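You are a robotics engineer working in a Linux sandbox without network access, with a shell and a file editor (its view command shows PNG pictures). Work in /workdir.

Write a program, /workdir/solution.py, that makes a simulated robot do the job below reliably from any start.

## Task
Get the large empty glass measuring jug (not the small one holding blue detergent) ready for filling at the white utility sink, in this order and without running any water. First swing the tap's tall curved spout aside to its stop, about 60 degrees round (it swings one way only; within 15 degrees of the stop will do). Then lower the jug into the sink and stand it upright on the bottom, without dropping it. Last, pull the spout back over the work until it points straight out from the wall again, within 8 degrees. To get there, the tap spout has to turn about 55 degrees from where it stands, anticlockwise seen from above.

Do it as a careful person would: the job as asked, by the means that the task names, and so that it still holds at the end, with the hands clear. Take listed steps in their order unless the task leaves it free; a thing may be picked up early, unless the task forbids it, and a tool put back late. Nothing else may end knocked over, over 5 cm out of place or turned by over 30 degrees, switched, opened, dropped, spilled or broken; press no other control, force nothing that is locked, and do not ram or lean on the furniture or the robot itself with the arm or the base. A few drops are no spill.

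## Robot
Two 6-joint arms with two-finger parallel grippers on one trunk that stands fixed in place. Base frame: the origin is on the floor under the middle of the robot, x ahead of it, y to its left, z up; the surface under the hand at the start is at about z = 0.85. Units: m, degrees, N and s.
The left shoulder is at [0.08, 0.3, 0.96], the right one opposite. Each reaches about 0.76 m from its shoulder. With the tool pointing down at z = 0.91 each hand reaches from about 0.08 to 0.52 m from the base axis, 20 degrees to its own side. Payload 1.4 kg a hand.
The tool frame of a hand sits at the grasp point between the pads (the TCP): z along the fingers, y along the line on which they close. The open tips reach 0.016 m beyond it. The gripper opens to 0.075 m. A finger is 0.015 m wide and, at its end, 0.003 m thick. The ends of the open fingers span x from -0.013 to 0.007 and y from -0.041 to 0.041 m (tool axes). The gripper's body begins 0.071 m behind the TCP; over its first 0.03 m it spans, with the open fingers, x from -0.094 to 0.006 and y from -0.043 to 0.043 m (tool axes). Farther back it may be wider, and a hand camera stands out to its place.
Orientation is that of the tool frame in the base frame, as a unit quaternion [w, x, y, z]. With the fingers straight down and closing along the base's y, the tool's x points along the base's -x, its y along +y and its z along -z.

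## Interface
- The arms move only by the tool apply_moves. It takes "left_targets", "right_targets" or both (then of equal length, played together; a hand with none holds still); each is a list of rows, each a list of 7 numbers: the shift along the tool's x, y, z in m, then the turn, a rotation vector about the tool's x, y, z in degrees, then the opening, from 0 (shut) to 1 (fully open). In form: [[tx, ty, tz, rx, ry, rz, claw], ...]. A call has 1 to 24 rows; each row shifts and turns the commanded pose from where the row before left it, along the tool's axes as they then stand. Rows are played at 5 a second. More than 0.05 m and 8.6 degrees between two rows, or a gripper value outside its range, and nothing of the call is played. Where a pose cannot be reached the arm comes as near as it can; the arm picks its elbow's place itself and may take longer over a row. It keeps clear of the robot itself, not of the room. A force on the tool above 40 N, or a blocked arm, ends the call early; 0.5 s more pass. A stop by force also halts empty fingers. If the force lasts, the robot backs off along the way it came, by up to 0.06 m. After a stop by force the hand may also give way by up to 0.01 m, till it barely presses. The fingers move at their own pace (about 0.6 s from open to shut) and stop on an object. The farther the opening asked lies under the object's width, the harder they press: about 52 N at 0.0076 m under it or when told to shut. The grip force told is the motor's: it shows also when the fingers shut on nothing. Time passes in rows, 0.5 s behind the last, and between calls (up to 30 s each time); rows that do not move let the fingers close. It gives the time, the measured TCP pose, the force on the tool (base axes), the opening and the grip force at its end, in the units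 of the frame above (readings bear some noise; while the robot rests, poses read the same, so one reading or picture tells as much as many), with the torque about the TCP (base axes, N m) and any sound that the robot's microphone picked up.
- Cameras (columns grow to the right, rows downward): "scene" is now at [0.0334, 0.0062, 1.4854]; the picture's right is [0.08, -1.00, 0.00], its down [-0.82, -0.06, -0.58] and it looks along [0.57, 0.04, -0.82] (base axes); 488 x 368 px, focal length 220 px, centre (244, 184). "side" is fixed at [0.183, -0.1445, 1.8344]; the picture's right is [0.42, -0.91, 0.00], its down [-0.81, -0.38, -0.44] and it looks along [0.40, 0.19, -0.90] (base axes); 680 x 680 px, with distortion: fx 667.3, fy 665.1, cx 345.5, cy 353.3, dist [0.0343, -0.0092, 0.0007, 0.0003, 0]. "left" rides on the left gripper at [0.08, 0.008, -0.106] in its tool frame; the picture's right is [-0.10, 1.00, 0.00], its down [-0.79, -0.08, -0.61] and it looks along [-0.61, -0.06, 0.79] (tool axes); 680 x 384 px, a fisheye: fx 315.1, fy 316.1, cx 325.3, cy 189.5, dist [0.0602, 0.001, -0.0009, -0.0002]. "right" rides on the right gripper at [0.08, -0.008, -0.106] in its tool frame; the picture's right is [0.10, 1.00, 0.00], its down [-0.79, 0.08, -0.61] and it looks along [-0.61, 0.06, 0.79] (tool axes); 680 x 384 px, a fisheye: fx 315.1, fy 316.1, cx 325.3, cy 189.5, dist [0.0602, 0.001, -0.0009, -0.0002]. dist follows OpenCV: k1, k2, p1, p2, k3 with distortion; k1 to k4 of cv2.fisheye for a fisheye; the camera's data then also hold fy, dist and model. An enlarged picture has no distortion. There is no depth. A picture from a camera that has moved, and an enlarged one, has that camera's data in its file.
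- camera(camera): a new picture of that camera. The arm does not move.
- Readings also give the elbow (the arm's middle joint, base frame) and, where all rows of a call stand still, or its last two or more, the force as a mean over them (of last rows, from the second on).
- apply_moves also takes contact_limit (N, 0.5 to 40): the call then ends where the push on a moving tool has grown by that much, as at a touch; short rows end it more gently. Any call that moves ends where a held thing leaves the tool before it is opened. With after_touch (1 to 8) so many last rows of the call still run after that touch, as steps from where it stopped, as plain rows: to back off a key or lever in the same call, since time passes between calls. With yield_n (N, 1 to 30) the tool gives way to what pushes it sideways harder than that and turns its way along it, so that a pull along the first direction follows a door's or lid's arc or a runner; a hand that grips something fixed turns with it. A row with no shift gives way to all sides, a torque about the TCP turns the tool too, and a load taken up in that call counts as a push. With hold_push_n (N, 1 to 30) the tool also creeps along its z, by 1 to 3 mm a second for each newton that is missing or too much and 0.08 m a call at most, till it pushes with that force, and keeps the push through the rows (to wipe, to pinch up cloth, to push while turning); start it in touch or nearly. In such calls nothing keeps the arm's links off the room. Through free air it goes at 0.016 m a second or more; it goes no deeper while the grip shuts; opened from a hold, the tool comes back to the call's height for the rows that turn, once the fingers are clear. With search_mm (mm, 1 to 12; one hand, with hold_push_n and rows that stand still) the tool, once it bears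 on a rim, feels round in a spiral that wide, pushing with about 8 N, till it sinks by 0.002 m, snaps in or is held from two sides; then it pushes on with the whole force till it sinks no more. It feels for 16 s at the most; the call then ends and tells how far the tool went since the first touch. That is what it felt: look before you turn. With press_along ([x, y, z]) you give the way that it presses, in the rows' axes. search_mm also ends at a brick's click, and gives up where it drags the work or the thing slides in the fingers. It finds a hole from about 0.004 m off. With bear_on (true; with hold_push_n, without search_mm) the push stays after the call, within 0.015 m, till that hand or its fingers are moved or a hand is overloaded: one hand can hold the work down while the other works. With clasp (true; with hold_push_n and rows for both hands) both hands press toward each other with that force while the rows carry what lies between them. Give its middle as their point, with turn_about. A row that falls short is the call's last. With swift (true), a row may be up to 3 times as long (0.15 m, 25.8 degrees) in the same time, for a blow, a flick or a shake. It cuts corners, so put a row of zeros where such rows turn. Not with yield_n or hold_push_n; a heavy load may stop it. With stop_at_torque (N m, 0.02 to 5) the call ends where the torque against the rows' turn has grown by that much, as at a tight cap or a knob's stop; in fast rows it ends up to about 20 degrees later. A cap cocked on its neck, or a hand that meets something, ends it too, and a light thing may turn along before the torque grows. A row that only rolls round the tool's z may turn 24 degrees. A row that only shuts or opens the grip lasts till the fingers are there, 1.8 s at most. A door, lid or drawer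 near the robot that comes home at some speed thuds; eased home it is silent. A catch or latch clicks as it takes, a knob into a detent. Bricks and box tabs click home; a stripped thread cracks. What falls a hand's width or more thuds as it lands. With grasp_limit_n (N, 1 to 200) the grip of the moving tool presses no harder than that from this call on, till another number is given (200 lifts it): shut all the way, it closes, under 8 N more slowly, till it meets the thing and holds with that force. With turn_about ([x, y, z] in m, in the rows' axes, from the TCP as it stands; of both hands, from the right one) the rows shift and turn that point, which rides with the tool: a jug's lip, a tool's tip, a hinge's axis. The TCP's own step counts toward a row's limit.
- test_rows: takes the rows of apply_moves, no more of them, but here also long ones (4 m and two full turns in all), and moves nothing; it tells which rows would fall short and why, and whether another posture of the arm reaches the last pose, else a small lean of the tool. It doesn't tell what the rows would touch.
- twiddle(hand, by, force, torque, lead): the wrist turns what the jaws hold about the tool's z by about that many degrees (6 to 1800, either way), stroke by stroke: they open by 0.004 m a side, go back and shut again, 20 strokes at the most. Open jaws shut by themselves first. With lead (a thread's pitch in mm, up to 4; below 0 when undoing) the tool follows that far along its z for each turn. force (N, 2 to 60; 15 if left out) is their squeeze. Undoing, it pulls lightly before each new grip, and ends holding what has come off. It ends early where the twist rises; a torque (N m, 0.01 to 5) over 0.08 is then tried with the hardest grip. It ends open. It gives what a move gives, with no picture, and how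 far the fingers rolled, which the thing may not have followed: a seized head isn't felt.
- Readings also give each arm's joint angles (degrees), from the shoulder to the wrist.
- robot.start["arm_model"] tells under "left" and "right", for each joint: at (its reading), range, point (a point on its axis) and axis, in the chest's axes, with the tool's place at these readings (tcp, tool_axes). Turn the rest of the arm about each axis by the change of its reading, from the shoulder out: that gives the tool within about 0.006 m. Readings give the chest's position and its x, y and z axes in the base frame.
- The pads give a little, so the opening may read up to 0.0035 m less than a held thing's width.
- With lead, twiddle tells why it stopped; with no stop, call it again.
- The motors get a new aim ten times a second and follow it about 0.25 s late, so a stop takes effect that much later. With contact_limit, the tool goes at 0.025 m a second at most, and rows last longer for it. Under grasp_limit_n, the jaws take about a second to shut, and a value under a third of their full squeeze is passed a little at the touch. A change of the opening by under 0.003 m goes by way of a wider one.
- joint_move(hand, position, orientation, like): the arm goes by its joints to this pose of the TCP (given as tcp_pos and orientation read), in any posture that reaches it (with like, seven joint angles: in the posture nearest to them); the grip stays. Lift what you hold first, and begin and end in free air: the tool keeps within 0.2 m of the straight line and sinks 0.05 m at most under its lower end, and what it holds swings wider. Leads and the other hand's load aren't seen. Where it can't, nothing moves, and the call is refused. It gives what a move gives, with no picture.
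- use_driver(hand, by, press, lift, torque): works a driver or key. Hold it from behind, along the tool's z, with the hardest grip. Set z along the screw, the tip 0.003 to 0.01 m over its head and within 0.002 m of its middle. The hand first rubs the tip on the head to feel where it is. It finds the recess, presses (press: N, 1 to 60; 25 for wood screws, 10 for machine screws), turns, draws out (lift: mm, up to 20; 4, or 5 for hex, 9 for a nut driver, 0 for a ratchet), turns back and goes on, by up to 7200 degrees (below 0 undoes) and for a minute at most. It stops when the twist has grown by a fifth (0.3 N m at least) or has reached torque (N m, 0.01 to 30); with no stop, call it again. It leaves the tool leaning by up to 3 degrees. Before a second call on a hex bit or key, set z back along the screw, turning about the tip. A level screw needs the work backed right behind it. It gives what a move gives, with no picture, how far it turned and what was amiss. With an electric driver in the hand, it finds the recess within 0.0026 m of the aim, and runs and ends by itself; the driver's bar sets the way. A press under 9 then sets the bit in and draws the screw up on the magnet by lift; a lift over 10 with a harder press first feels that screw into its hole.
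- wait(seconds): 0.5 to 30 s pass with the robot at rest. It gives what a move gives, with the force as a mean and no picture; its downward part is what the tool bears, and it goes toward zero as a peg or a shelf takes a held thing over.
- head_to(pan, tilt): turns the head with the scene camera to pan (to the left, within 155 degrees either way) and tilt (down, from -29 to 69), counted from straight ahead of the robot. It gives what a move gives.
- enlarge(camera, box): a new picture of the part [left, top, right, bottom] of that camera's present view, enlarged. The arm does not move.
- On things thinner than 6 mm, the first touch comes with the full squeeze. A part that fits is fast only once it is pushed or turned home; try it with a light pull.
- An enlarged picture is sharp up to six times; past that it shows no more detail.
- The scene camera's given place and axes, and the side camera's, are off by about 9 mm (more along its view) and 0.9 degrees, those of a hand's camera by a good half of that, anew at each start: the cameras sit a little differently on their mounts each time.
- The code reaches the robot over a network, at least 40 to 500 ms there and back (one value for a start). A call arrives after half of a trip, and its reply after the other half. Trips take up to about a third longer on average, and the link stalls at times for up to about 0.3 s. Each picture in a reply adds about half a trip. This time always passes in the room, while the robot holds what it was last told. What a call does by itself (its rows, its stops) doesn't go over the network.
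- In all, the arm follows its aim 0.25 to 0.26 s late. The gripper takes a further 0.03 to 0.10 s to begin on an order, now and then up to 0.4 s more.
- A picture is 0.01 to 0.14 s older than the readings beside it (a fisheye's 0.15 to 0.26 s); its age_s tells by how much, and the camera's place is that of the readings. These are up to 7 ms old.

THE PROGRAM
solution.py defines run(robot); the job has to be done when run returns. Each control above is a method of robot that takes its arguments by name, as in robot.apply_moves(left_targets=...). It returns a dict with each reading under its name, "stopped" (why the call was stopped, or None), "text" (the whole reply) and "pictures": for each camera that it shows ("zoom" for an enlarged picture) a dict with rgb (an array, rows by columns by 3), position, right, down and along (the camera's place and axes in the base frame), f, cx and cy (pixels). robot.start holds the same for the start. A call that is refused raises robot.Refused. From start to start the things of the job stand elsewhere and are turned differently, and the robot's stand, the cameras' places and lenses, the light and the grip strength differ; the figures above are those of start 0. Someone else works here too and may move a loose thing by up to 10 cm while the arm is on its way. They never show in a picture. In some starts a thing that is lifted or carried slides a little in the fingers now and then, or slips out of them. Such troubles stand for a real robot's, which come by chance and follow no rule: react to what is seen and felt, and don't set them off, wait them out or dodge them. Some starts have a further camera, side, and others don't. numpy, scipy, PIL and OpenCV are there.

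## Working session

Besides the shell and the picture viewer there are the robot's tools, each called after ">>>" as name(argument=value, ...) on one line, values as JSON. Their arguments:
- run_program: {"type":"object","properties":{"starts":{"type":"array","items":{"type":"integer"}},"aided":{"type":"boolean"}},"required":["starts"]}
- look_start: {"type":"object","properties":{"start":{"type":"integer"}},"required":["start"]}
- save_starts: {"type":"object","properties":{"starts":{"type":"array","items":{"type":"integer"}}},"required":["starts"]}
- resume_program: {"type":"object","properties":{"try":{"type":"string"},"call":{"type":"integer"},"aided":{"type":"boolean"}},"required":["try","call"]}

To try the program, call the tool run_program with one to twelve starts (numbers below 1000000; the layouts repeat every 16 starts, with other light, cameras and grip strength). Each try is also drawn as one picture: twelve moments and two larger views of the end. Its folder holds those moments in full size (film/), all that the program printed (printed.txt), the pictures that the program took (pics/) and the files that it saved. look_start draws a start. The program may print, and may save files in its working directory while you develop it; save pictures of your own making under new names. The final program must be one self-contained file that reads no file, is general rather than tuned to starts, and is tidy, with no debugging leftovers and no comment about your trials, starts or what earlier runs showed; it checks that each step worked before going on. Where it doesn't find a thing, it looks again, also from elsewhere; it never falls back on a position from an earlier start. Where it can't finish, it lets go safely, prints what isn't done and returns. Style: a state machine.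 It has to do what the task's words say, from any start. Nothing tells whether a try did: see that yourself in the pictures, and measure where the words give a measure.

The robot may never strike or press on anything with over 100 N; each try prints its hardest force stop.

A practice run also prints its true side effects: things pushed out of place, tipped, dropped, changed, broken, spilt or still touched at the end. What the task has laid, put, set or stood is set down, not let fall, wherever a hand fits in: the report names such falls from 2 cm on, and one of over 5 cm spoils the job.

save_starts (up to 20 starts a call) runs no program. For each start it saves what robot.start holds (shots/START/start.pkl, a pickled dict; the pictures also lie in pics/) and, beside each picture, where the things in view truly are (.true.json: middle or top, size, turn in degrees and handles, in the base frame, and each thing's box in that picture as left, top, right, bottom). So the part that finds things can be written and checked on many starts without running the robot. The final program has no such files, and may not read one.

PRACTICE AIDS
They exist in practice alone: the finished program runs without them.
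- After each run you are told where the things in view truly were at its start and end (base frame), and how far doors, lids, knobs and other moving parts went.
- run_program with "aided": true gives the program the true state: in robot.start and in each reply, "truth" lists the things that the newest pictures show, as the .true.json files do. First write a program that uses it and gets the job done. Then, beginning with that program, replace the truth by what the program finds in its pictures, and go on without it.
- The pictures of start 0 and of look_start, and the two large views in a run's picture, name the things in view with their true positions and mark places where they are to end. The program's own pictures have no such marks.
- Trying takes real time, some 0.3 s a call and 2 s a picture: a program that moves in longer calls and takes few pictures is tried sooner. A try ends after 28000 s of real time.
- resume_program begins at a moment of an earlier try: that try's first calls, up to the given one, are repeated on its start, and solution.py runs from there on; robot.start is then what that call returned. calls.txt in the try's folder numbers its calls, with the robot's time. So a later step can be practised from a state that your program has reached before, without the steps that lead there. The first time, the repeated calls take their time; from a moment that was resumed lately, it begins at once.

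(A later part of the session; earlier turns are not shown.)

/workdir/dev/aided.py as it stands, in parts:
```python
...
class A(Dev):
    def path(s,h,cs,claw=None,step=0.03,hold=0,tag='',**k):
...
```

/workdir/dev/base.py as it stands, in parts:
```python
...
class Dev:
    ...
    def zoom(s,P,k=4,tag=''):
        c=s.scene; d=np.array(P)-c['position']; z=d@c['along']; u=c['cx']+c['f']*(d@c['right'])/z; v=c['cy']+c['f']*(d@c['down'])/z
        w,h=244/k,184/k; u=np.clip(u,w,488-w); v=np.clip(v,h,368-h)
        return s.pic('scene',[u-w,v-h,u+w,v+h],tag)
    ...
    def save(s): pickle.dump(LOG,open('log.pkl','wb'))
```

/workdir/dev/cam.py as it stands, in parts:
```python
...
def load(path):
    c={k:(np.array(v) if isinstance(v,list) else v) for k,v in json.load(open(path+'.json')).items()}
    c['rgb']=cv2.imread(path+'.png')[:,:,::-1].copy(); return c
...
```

```bash
cd /workdir && for s in 115 118 123; do echo == $s; ls runs/016_start$s/pics | grep png | tr '\n' ' '; echo; done
cat > /tmp/chk.py <<'E'
import json,glob,sys,numpy as np,cv2
from PIL import Image
sys.path.insert(0,'/workdir')
import solution as S
for s in (115,118,123):
    d=f'/workdir/runs/016_start{s}/pics/'
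    for f in sorted(glob.glob(d+'*zoom.png')):
        j=json.load(open(f[:-3]+'json'))
        print(s,f[-12:],{k:(np.round(v,1).tolist() if k in('f','cx','cy') else v) for k,v in j.items() if k in('f','cx','cy','time_s')})
E
python3 /tmp/chk.py
```

```text
== 115
000_left.png 000_right.png 000_scene.png 000_side.png 008_scene.png 009_zoom.png 010_zoom.png 011_zoom.png 014_scene.png 015_zoom.png 017_scene.png 018_zoom.png 020_scene.png 021_zoom.png 045_zoom.png 046_zoom.png 047_zoom.png 050_right.png 052_zoom.png 069_zoom.png 070_zoom.png 073_left.png 075_zoom.png 079_zoom.png 080_zoom.png 083_left.png 085_zoom.png 103_zoom.png 104_zoom.png 105_zoom.png 126_zoom.png 
== 118
000_left.png 000_right.png 000_scene.png 000_side.png 008_scene.png 009_zoom.png 010_zoom.png 011_zoom.png 014_scene.png 015_zoom.png 017_scene.png 018_zoom.png 020_scene.png 021_zoom.png 046_zoom.png 062_zoom.png 063_zoom.png 064_zoom.png 067_right.png 069_zoom.png 073_zoom.png 074_zoom.png 077_right.png 079_zoom.png 095_zoom.png 096_zoom.png 099_left.png 101_zoom.png 119_zoom.png 120_zoom.png 121_zoom.png 139_zoom.png 
== 123
000_left.png 000_right.png 000_scene.png 000_side.png 008_scene.png 009_zoom.png 010_zoom.png 011_zoom.png 014_scene.png 015_zoom.png 017_scene.png 018_zoom.png 020_scene.png 021_zoom.png 047_zoom.png 048_zoom.png 049_zoom.png 052_right.png 054_zoom.png 058_zoom.png 059_zoom.png 062_right.png 064_zoom.png 081_zoom.png 082_zoom.png 085_left.png 087_zoom.png 105_zoom.png 106_zoom.png 107_zoom.png 129_zoom.png 
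115 009_zoom.png {'f': 377.3, 'cx': 374.6, 'cy': 103.5}
115 010_zoom.png {'f': 444.7, 'cx': 67.8, 'cy': 129.8}
115 011_zoom.png {'f': 635.4, 'cx': 429.4, 'cy': 309.9}
115 015_zoom.png {'f': 334.0, 'cx': 133.1, 'cy': 264.7}
115 018_zoom.png {'f': 311.3, 'cx': 330.8, 'cy': 118.6}
115 021_zoom.png {'f': 635.4, 'cx': 434.9, 'cy': 309.9}
115 045_zoom.png {'f': 635.4, 'cx': 434.9, 'cy': 309.9}
115 046_zoom.png {'f': 442.5, 'cx': 73.5, 'cy': 129.1}
115 047_zoom.png {'f': 830.2, 'cx': 83.1, 'cy': 160.5}
115 052_zoom.png {'f': 830.2, 'cx': 83.1, 'cy': 160.5}
115 069_zoom.png {'f': 442.5, 'cx': 73.5, 'cy': 129.1}
115 070_zoom.png {'f': 635.4, 'cx': 114.0, 'cy': -13.8}
115 075_zoom.png {'f': 635.4, 'cx': 114.0, 'cy': -13.8}
115 079_zoom.png {'f': 442.5, 'cx': 73.5, 'cy': 129.1}
115 080_zoom.png {'f': 691.8, 'cx': 69.3, 'cy': 33.4}
115 085_zoom.png {'f': 691.8, 'cx': 69.3, 'cy': 33.4}
115 103_zoom.png {'f': 681.6, 'cx': 454.7, 'cy': -44.5}
115 104_zoom.png {'f': 1000.6, 'cx': 522.9, 'cy': -81.8}
115 105_zoom.png {'f': 635.4, 'cx': 434.9, 'cy': 309.9}
115 126_zoom.png {'f': 635.4, 'cx': 434.9, 'cy': 309.9}
118 009_zoom.png {'f': 368.5, 'cx': 330.0, 'cy': 96.0}
118 010_zoom.png {'f': 434.4, 'cx': 14.1, 'cy': 120.3}
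118 011_zoom.png {'f': 622.1, 'cx': 352.0, 'cy': 297.1}
118 015_zoom.png {'f': 325.8, 'cx': 122.0, 'cy': 245.9}
118 018_zoom.png {'f': 291.0, 'cx': 361.7, 'cy': 77.4}
118 021_zoom.png {'f': 637.7, 'cx': 359.9, 'cy': 312.1}
118 046_zoom.png {'f': 637.7, 'cx': 359.9, 'cy': 312.1}
118 062_zoom.png {'f': 637.7, 'cx': 359.9, 'cy': 312.1}
118 063_zoom.png {'f': 445.2, 'cx': 19.3, 'cy': 130.9}
118 064_zoom.png {'f': 826.9, 'cx': -61.2, 'cy': 161.6}
118 069_zoom.png {'f': 832.6, 'cx': -63.3, 'cy': 159.1}
118 073_zoom.png {'f': 445.2, 'cx': 19.3, 'cy': 130.9}
118 074_zoom.png {'f': 864.6, 'cx': -136.1, 'cy': 193.4}
118 079_zoom.png {'f': 864.6, 'cx': -136.1, 'cy': 193.4}
118 095_zoom.png {'f': 445.2, 'cx': 19.3, 'cy': 130.9}
118 096_zoom.png {'f': 645.8, 'cx': 25.0, 'cy': -7.0}
118 101_zoom.png {'f': 645.8, 'cx': 25.0, 'cy': -7.0}
118 119_zoom.png {'f': 686.4, 'cx': 387.4, 'cy': -43.2}
118 120_zoom.png {'f': 997.2, 'cx': 438.8, 'cy': -75.8}
118 121_zoom.png {'f': 637.7, 'cx': 359.9, 'cy': 312.1}
118 139_zoom.png {'f': 637.7, 'cx': 359.9, 'cy': 312.1}
123 009_zoom.png {'f': 381.3, 'cx': 339.0, 'cy': 108.0}
123 010_zoom.png {'f': 450.0, 'cx': 50.2, 'cy': 134.7}
123 011_zoom.png {'f': 645.5, 'cx': 368.8, 'cy': 316.5}
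123 015_zoom.png {'f': 332.6, 'cx': 164.4, 'cy': 244.0}
123 018_zoom.png {'f': 303.6, 'cx': 295.4, 'cy': 145.3}
123 021_zoom.png {'f': 640.9, 'cx': 360.3, 'cy': 311.7}
123 047_zoom.png {'f': 640.9, 'cx': 360.3, 'cy': 311.7}
123 048_zoom.png {'f': 445.9, 'cx': 54.2, 'cy': 129.8}
123 049_zoom.png {'f': 788.9, 'cx': -43.8, 'cy': 119.5}
123 054_zoom.png {'f': 788.9, 'cx': -43.8, 'cy': 119.5}
123 058_zoom.png {'f': 445.9, 'cx': 54.2, 'cy': 129.8}
123 059_zoom.png {'f': 831.6, 'cx': -26.2, 'cy': 159.1}
123 064_zoom.png {'f': 831.6, 'cx': -26.2, 'cy': 159.1}
123 081_zoom.png {'f': 445.9, 'cx': 54.2, 'cy': 129.8}
123 082_zoom.png {'f': 644.2, 'cx': 15.4, 'cy': -9.9}
123 087_zoom.png {'f': 644.2, 'cx': 15.4, 'cy': -9.9}
123 105_zoom.png {'f': 683.8, 'cx': 385.7, 'cy': -43.6}
123 106_zoom.png {'f': 1011.6, 'cx': 443.6, 'cy': -72.1}
123 107_zoom.png {'f': 640.9, 'cx': 360.3, 'cy': 311.7}
123 129_zoom.png {'f': 640.9, 'cx': 360.3, 'cy': 311.7}
```

```bash
cd /workdir && rm -rf __pycache__; python3 - <<'E'
from PIL import Image
rows=[(115,['069','075','079']),(118,['063','069','073']),(123,['048','054','058'])]
W,H=488,368
im=Image.new('RGB',(3*W,3*H))
for r,(s,ns) in enumerate(rows):
    for c,n in enumerate(ns):
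        im.paste(Image.open(f'runs/016_start{s}/pics/{n}_zoom.png').resize((W,H)),(c*W,r*H))
im.save('/tmp/moved.png')
E
```

```text
(no output)
```

View /tmp/moved.png

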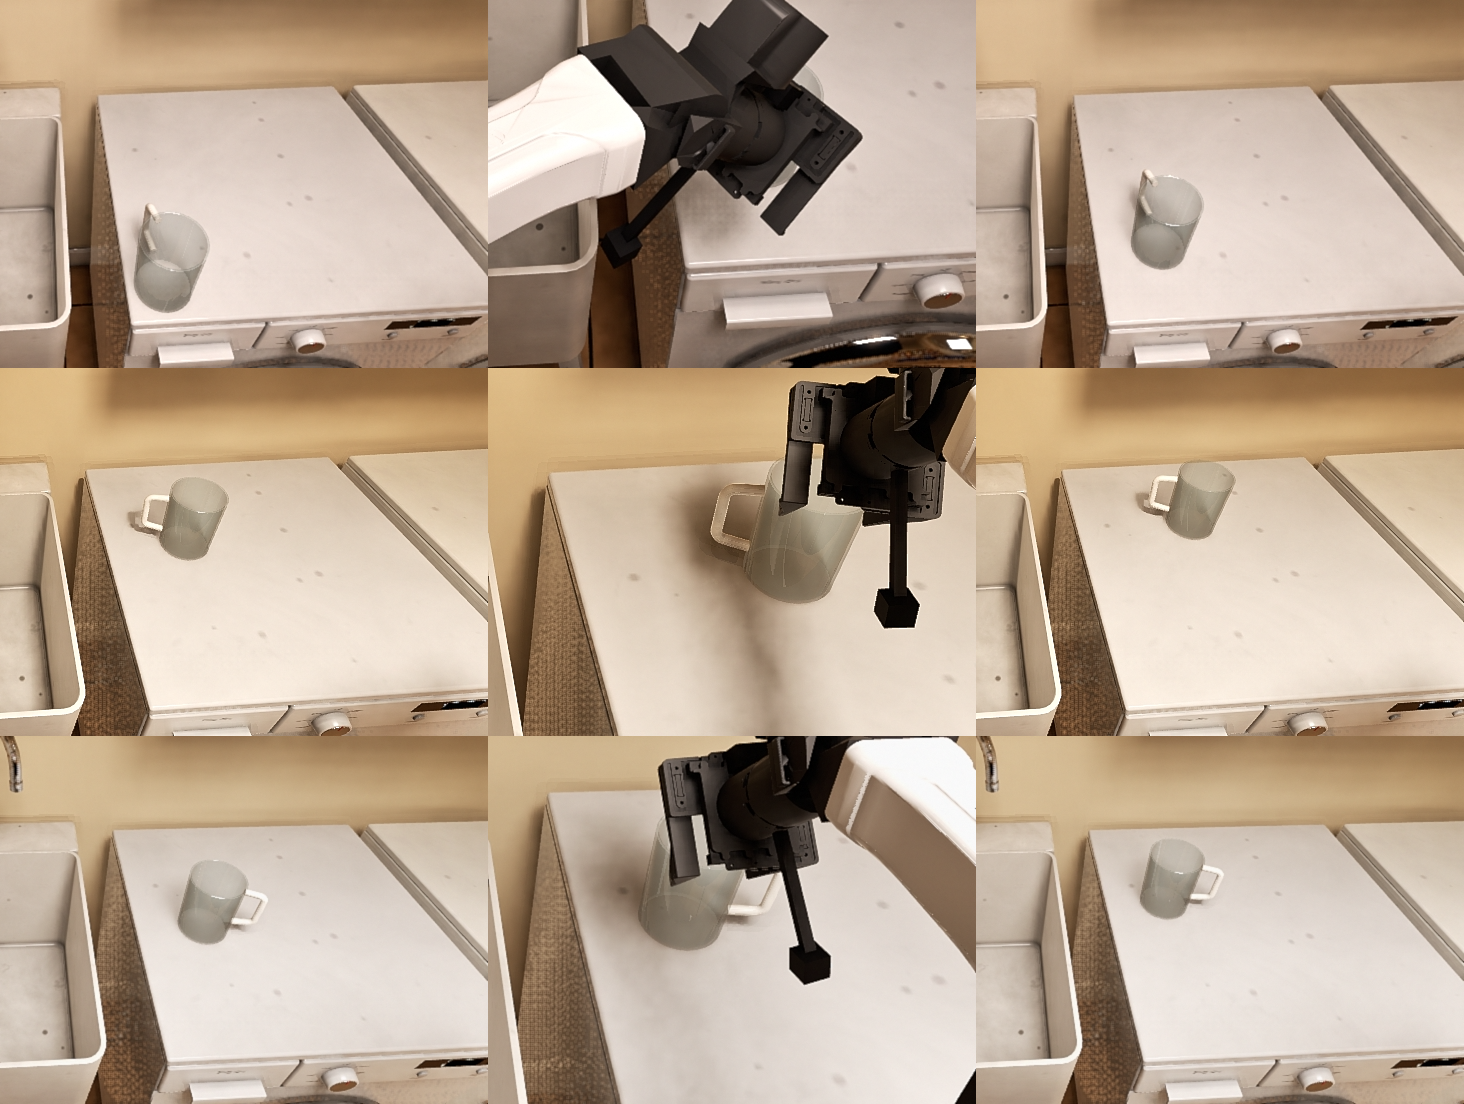

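```bash
cd /workdir && python3 - <<'E'
from PIL import Image, ImageDraw
import glob, json
runs=sorted(glob.glob('runs/015_*')+glob.glob('runs/016_*'))
W,H=250,310
end=Image.new('RGB',(6*W,4*H))
mid=Image.new('RGB',(6*250,4*188))
for i,r in enumerate(runs):
    f=Image.open(r+'/film.png').convert('RGB')
    # unmarked last moment
    last=sorted(glob.glob(r+'/film/*'))
    if i==0: print(last)
    c=f.crop((110,680,400,1000)).resize((W,H)); ImageDraw.Draw(c).text((3,3),r[-3:],fill=(0,0,255)); end.paste(c,((i%6)*W,(i//6)*H))
    zs=sorted(glob.glob(r+'/pics/*_zoom.png'))
    js=[json.load(open(z[:-3]+'json')) for z in zs]
    k=max(n for n,j in enumerate(js) if j['f']>900 and j['cy']<0 and j['cx']>200)
    c=Image.open(zs[k+1]).convert('RGB').resize((250,188)); ImageDraw.Draw(c).text((3,3),r[-3:],fill=(0,0,255)); mid.paste(c,((i%6)*250,(i//6)*188))
end.save('/tmp/ends.png'); mid.save('/tmp/mids.png')
E
```

```text
['runs/015_start100/film/00_0s.png', 'runs/015_start100/film/01_12s.png', 'runs/015_start100/film/02_17s.png', 'runs/015_start100/film/03_21s.png', 'runs/015_start100/film/04_32s.png', 'runs/015_start100/film/05_50s.png', 'runs/015_start100/film/06_62s.png', 'runs/015_start100/film/07_83s.png', 'runs/015_start100/film/08_97s.png', 'runs/015_start100/film/09_111s.png', 'runs/015_start100/film/10_134s.png', 'runs/015_start100/film/11_143s.png']
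```

View /tmp/ends.png

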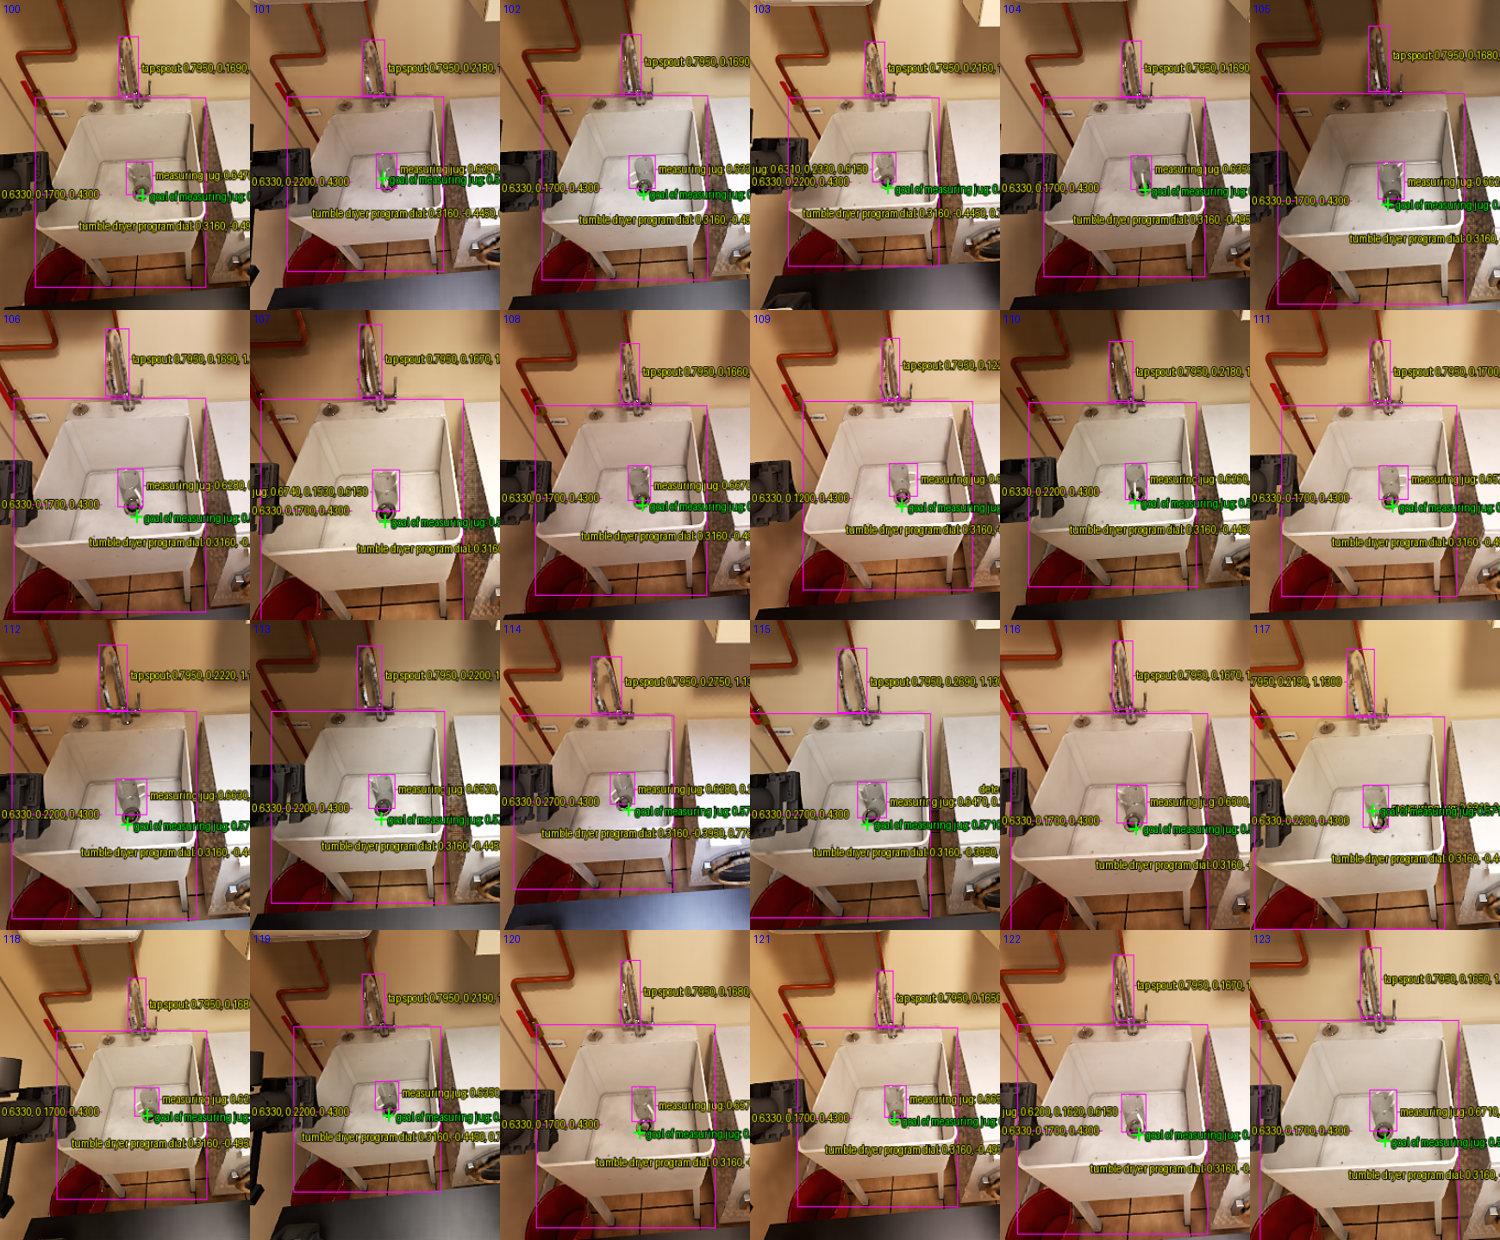

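View /tmp/mids.png

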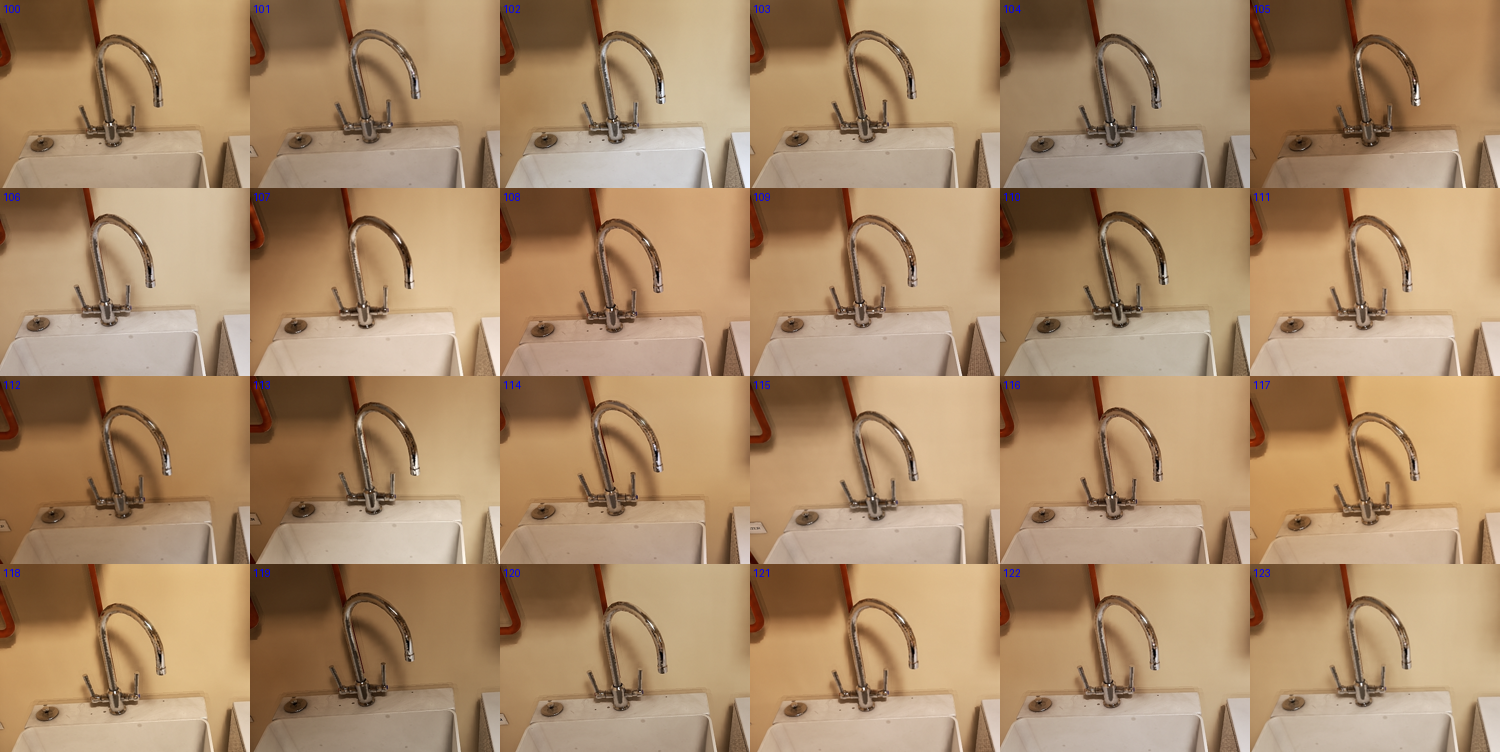

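```bash
cd /workdir && for r in runs/015_* runs/016_*; do cmp -s solution.py $r/solution.py || echo differs $r; done; python3 - <<'E'
import glob, json
n=0
for r in sorted(glob.glob('runs/015_*')+glob.glob('runs/016_*')):
    zs=sorted(glob.glob(r+'/pics/*_zoom.png'))
    js=[json.load(open(z[:-3]+'json')) for z in zs]
    k=max(i for i,j in enumerate(js) if j['f']>900 and j['cy']<0 and j['cx']>200)
    tap=lambda j:j['cy']>270 and j['f']>560
    aside=sum(tap(j) for j in js[5:k])-1; back=sum(tap(j) for j in js[k:])-1
    n+=aside>1 or back>1
    print(r[-3:],aside,back,end=' | ')
print('\nrepeated:',n)
E
```

```text
100 1 1 | 101 1 1 | 102 2 1 | 103 1 1 | 104 1 1 | 105 1 2 | 106 1 1 | 107 1 1 | 108 1 1 | 109 1 1 | 110 1 1 | 111 1 1 | 112 1 1 | 113 1 1 | 114 1 1 | 115 1 1 | 116 1 1 | 117 1 2 | 118 2 1 | 119 1 2 | 120 1 1 | 121 1 2 | 122 1 1 | 123 1 1 | 
repeated: 6
```

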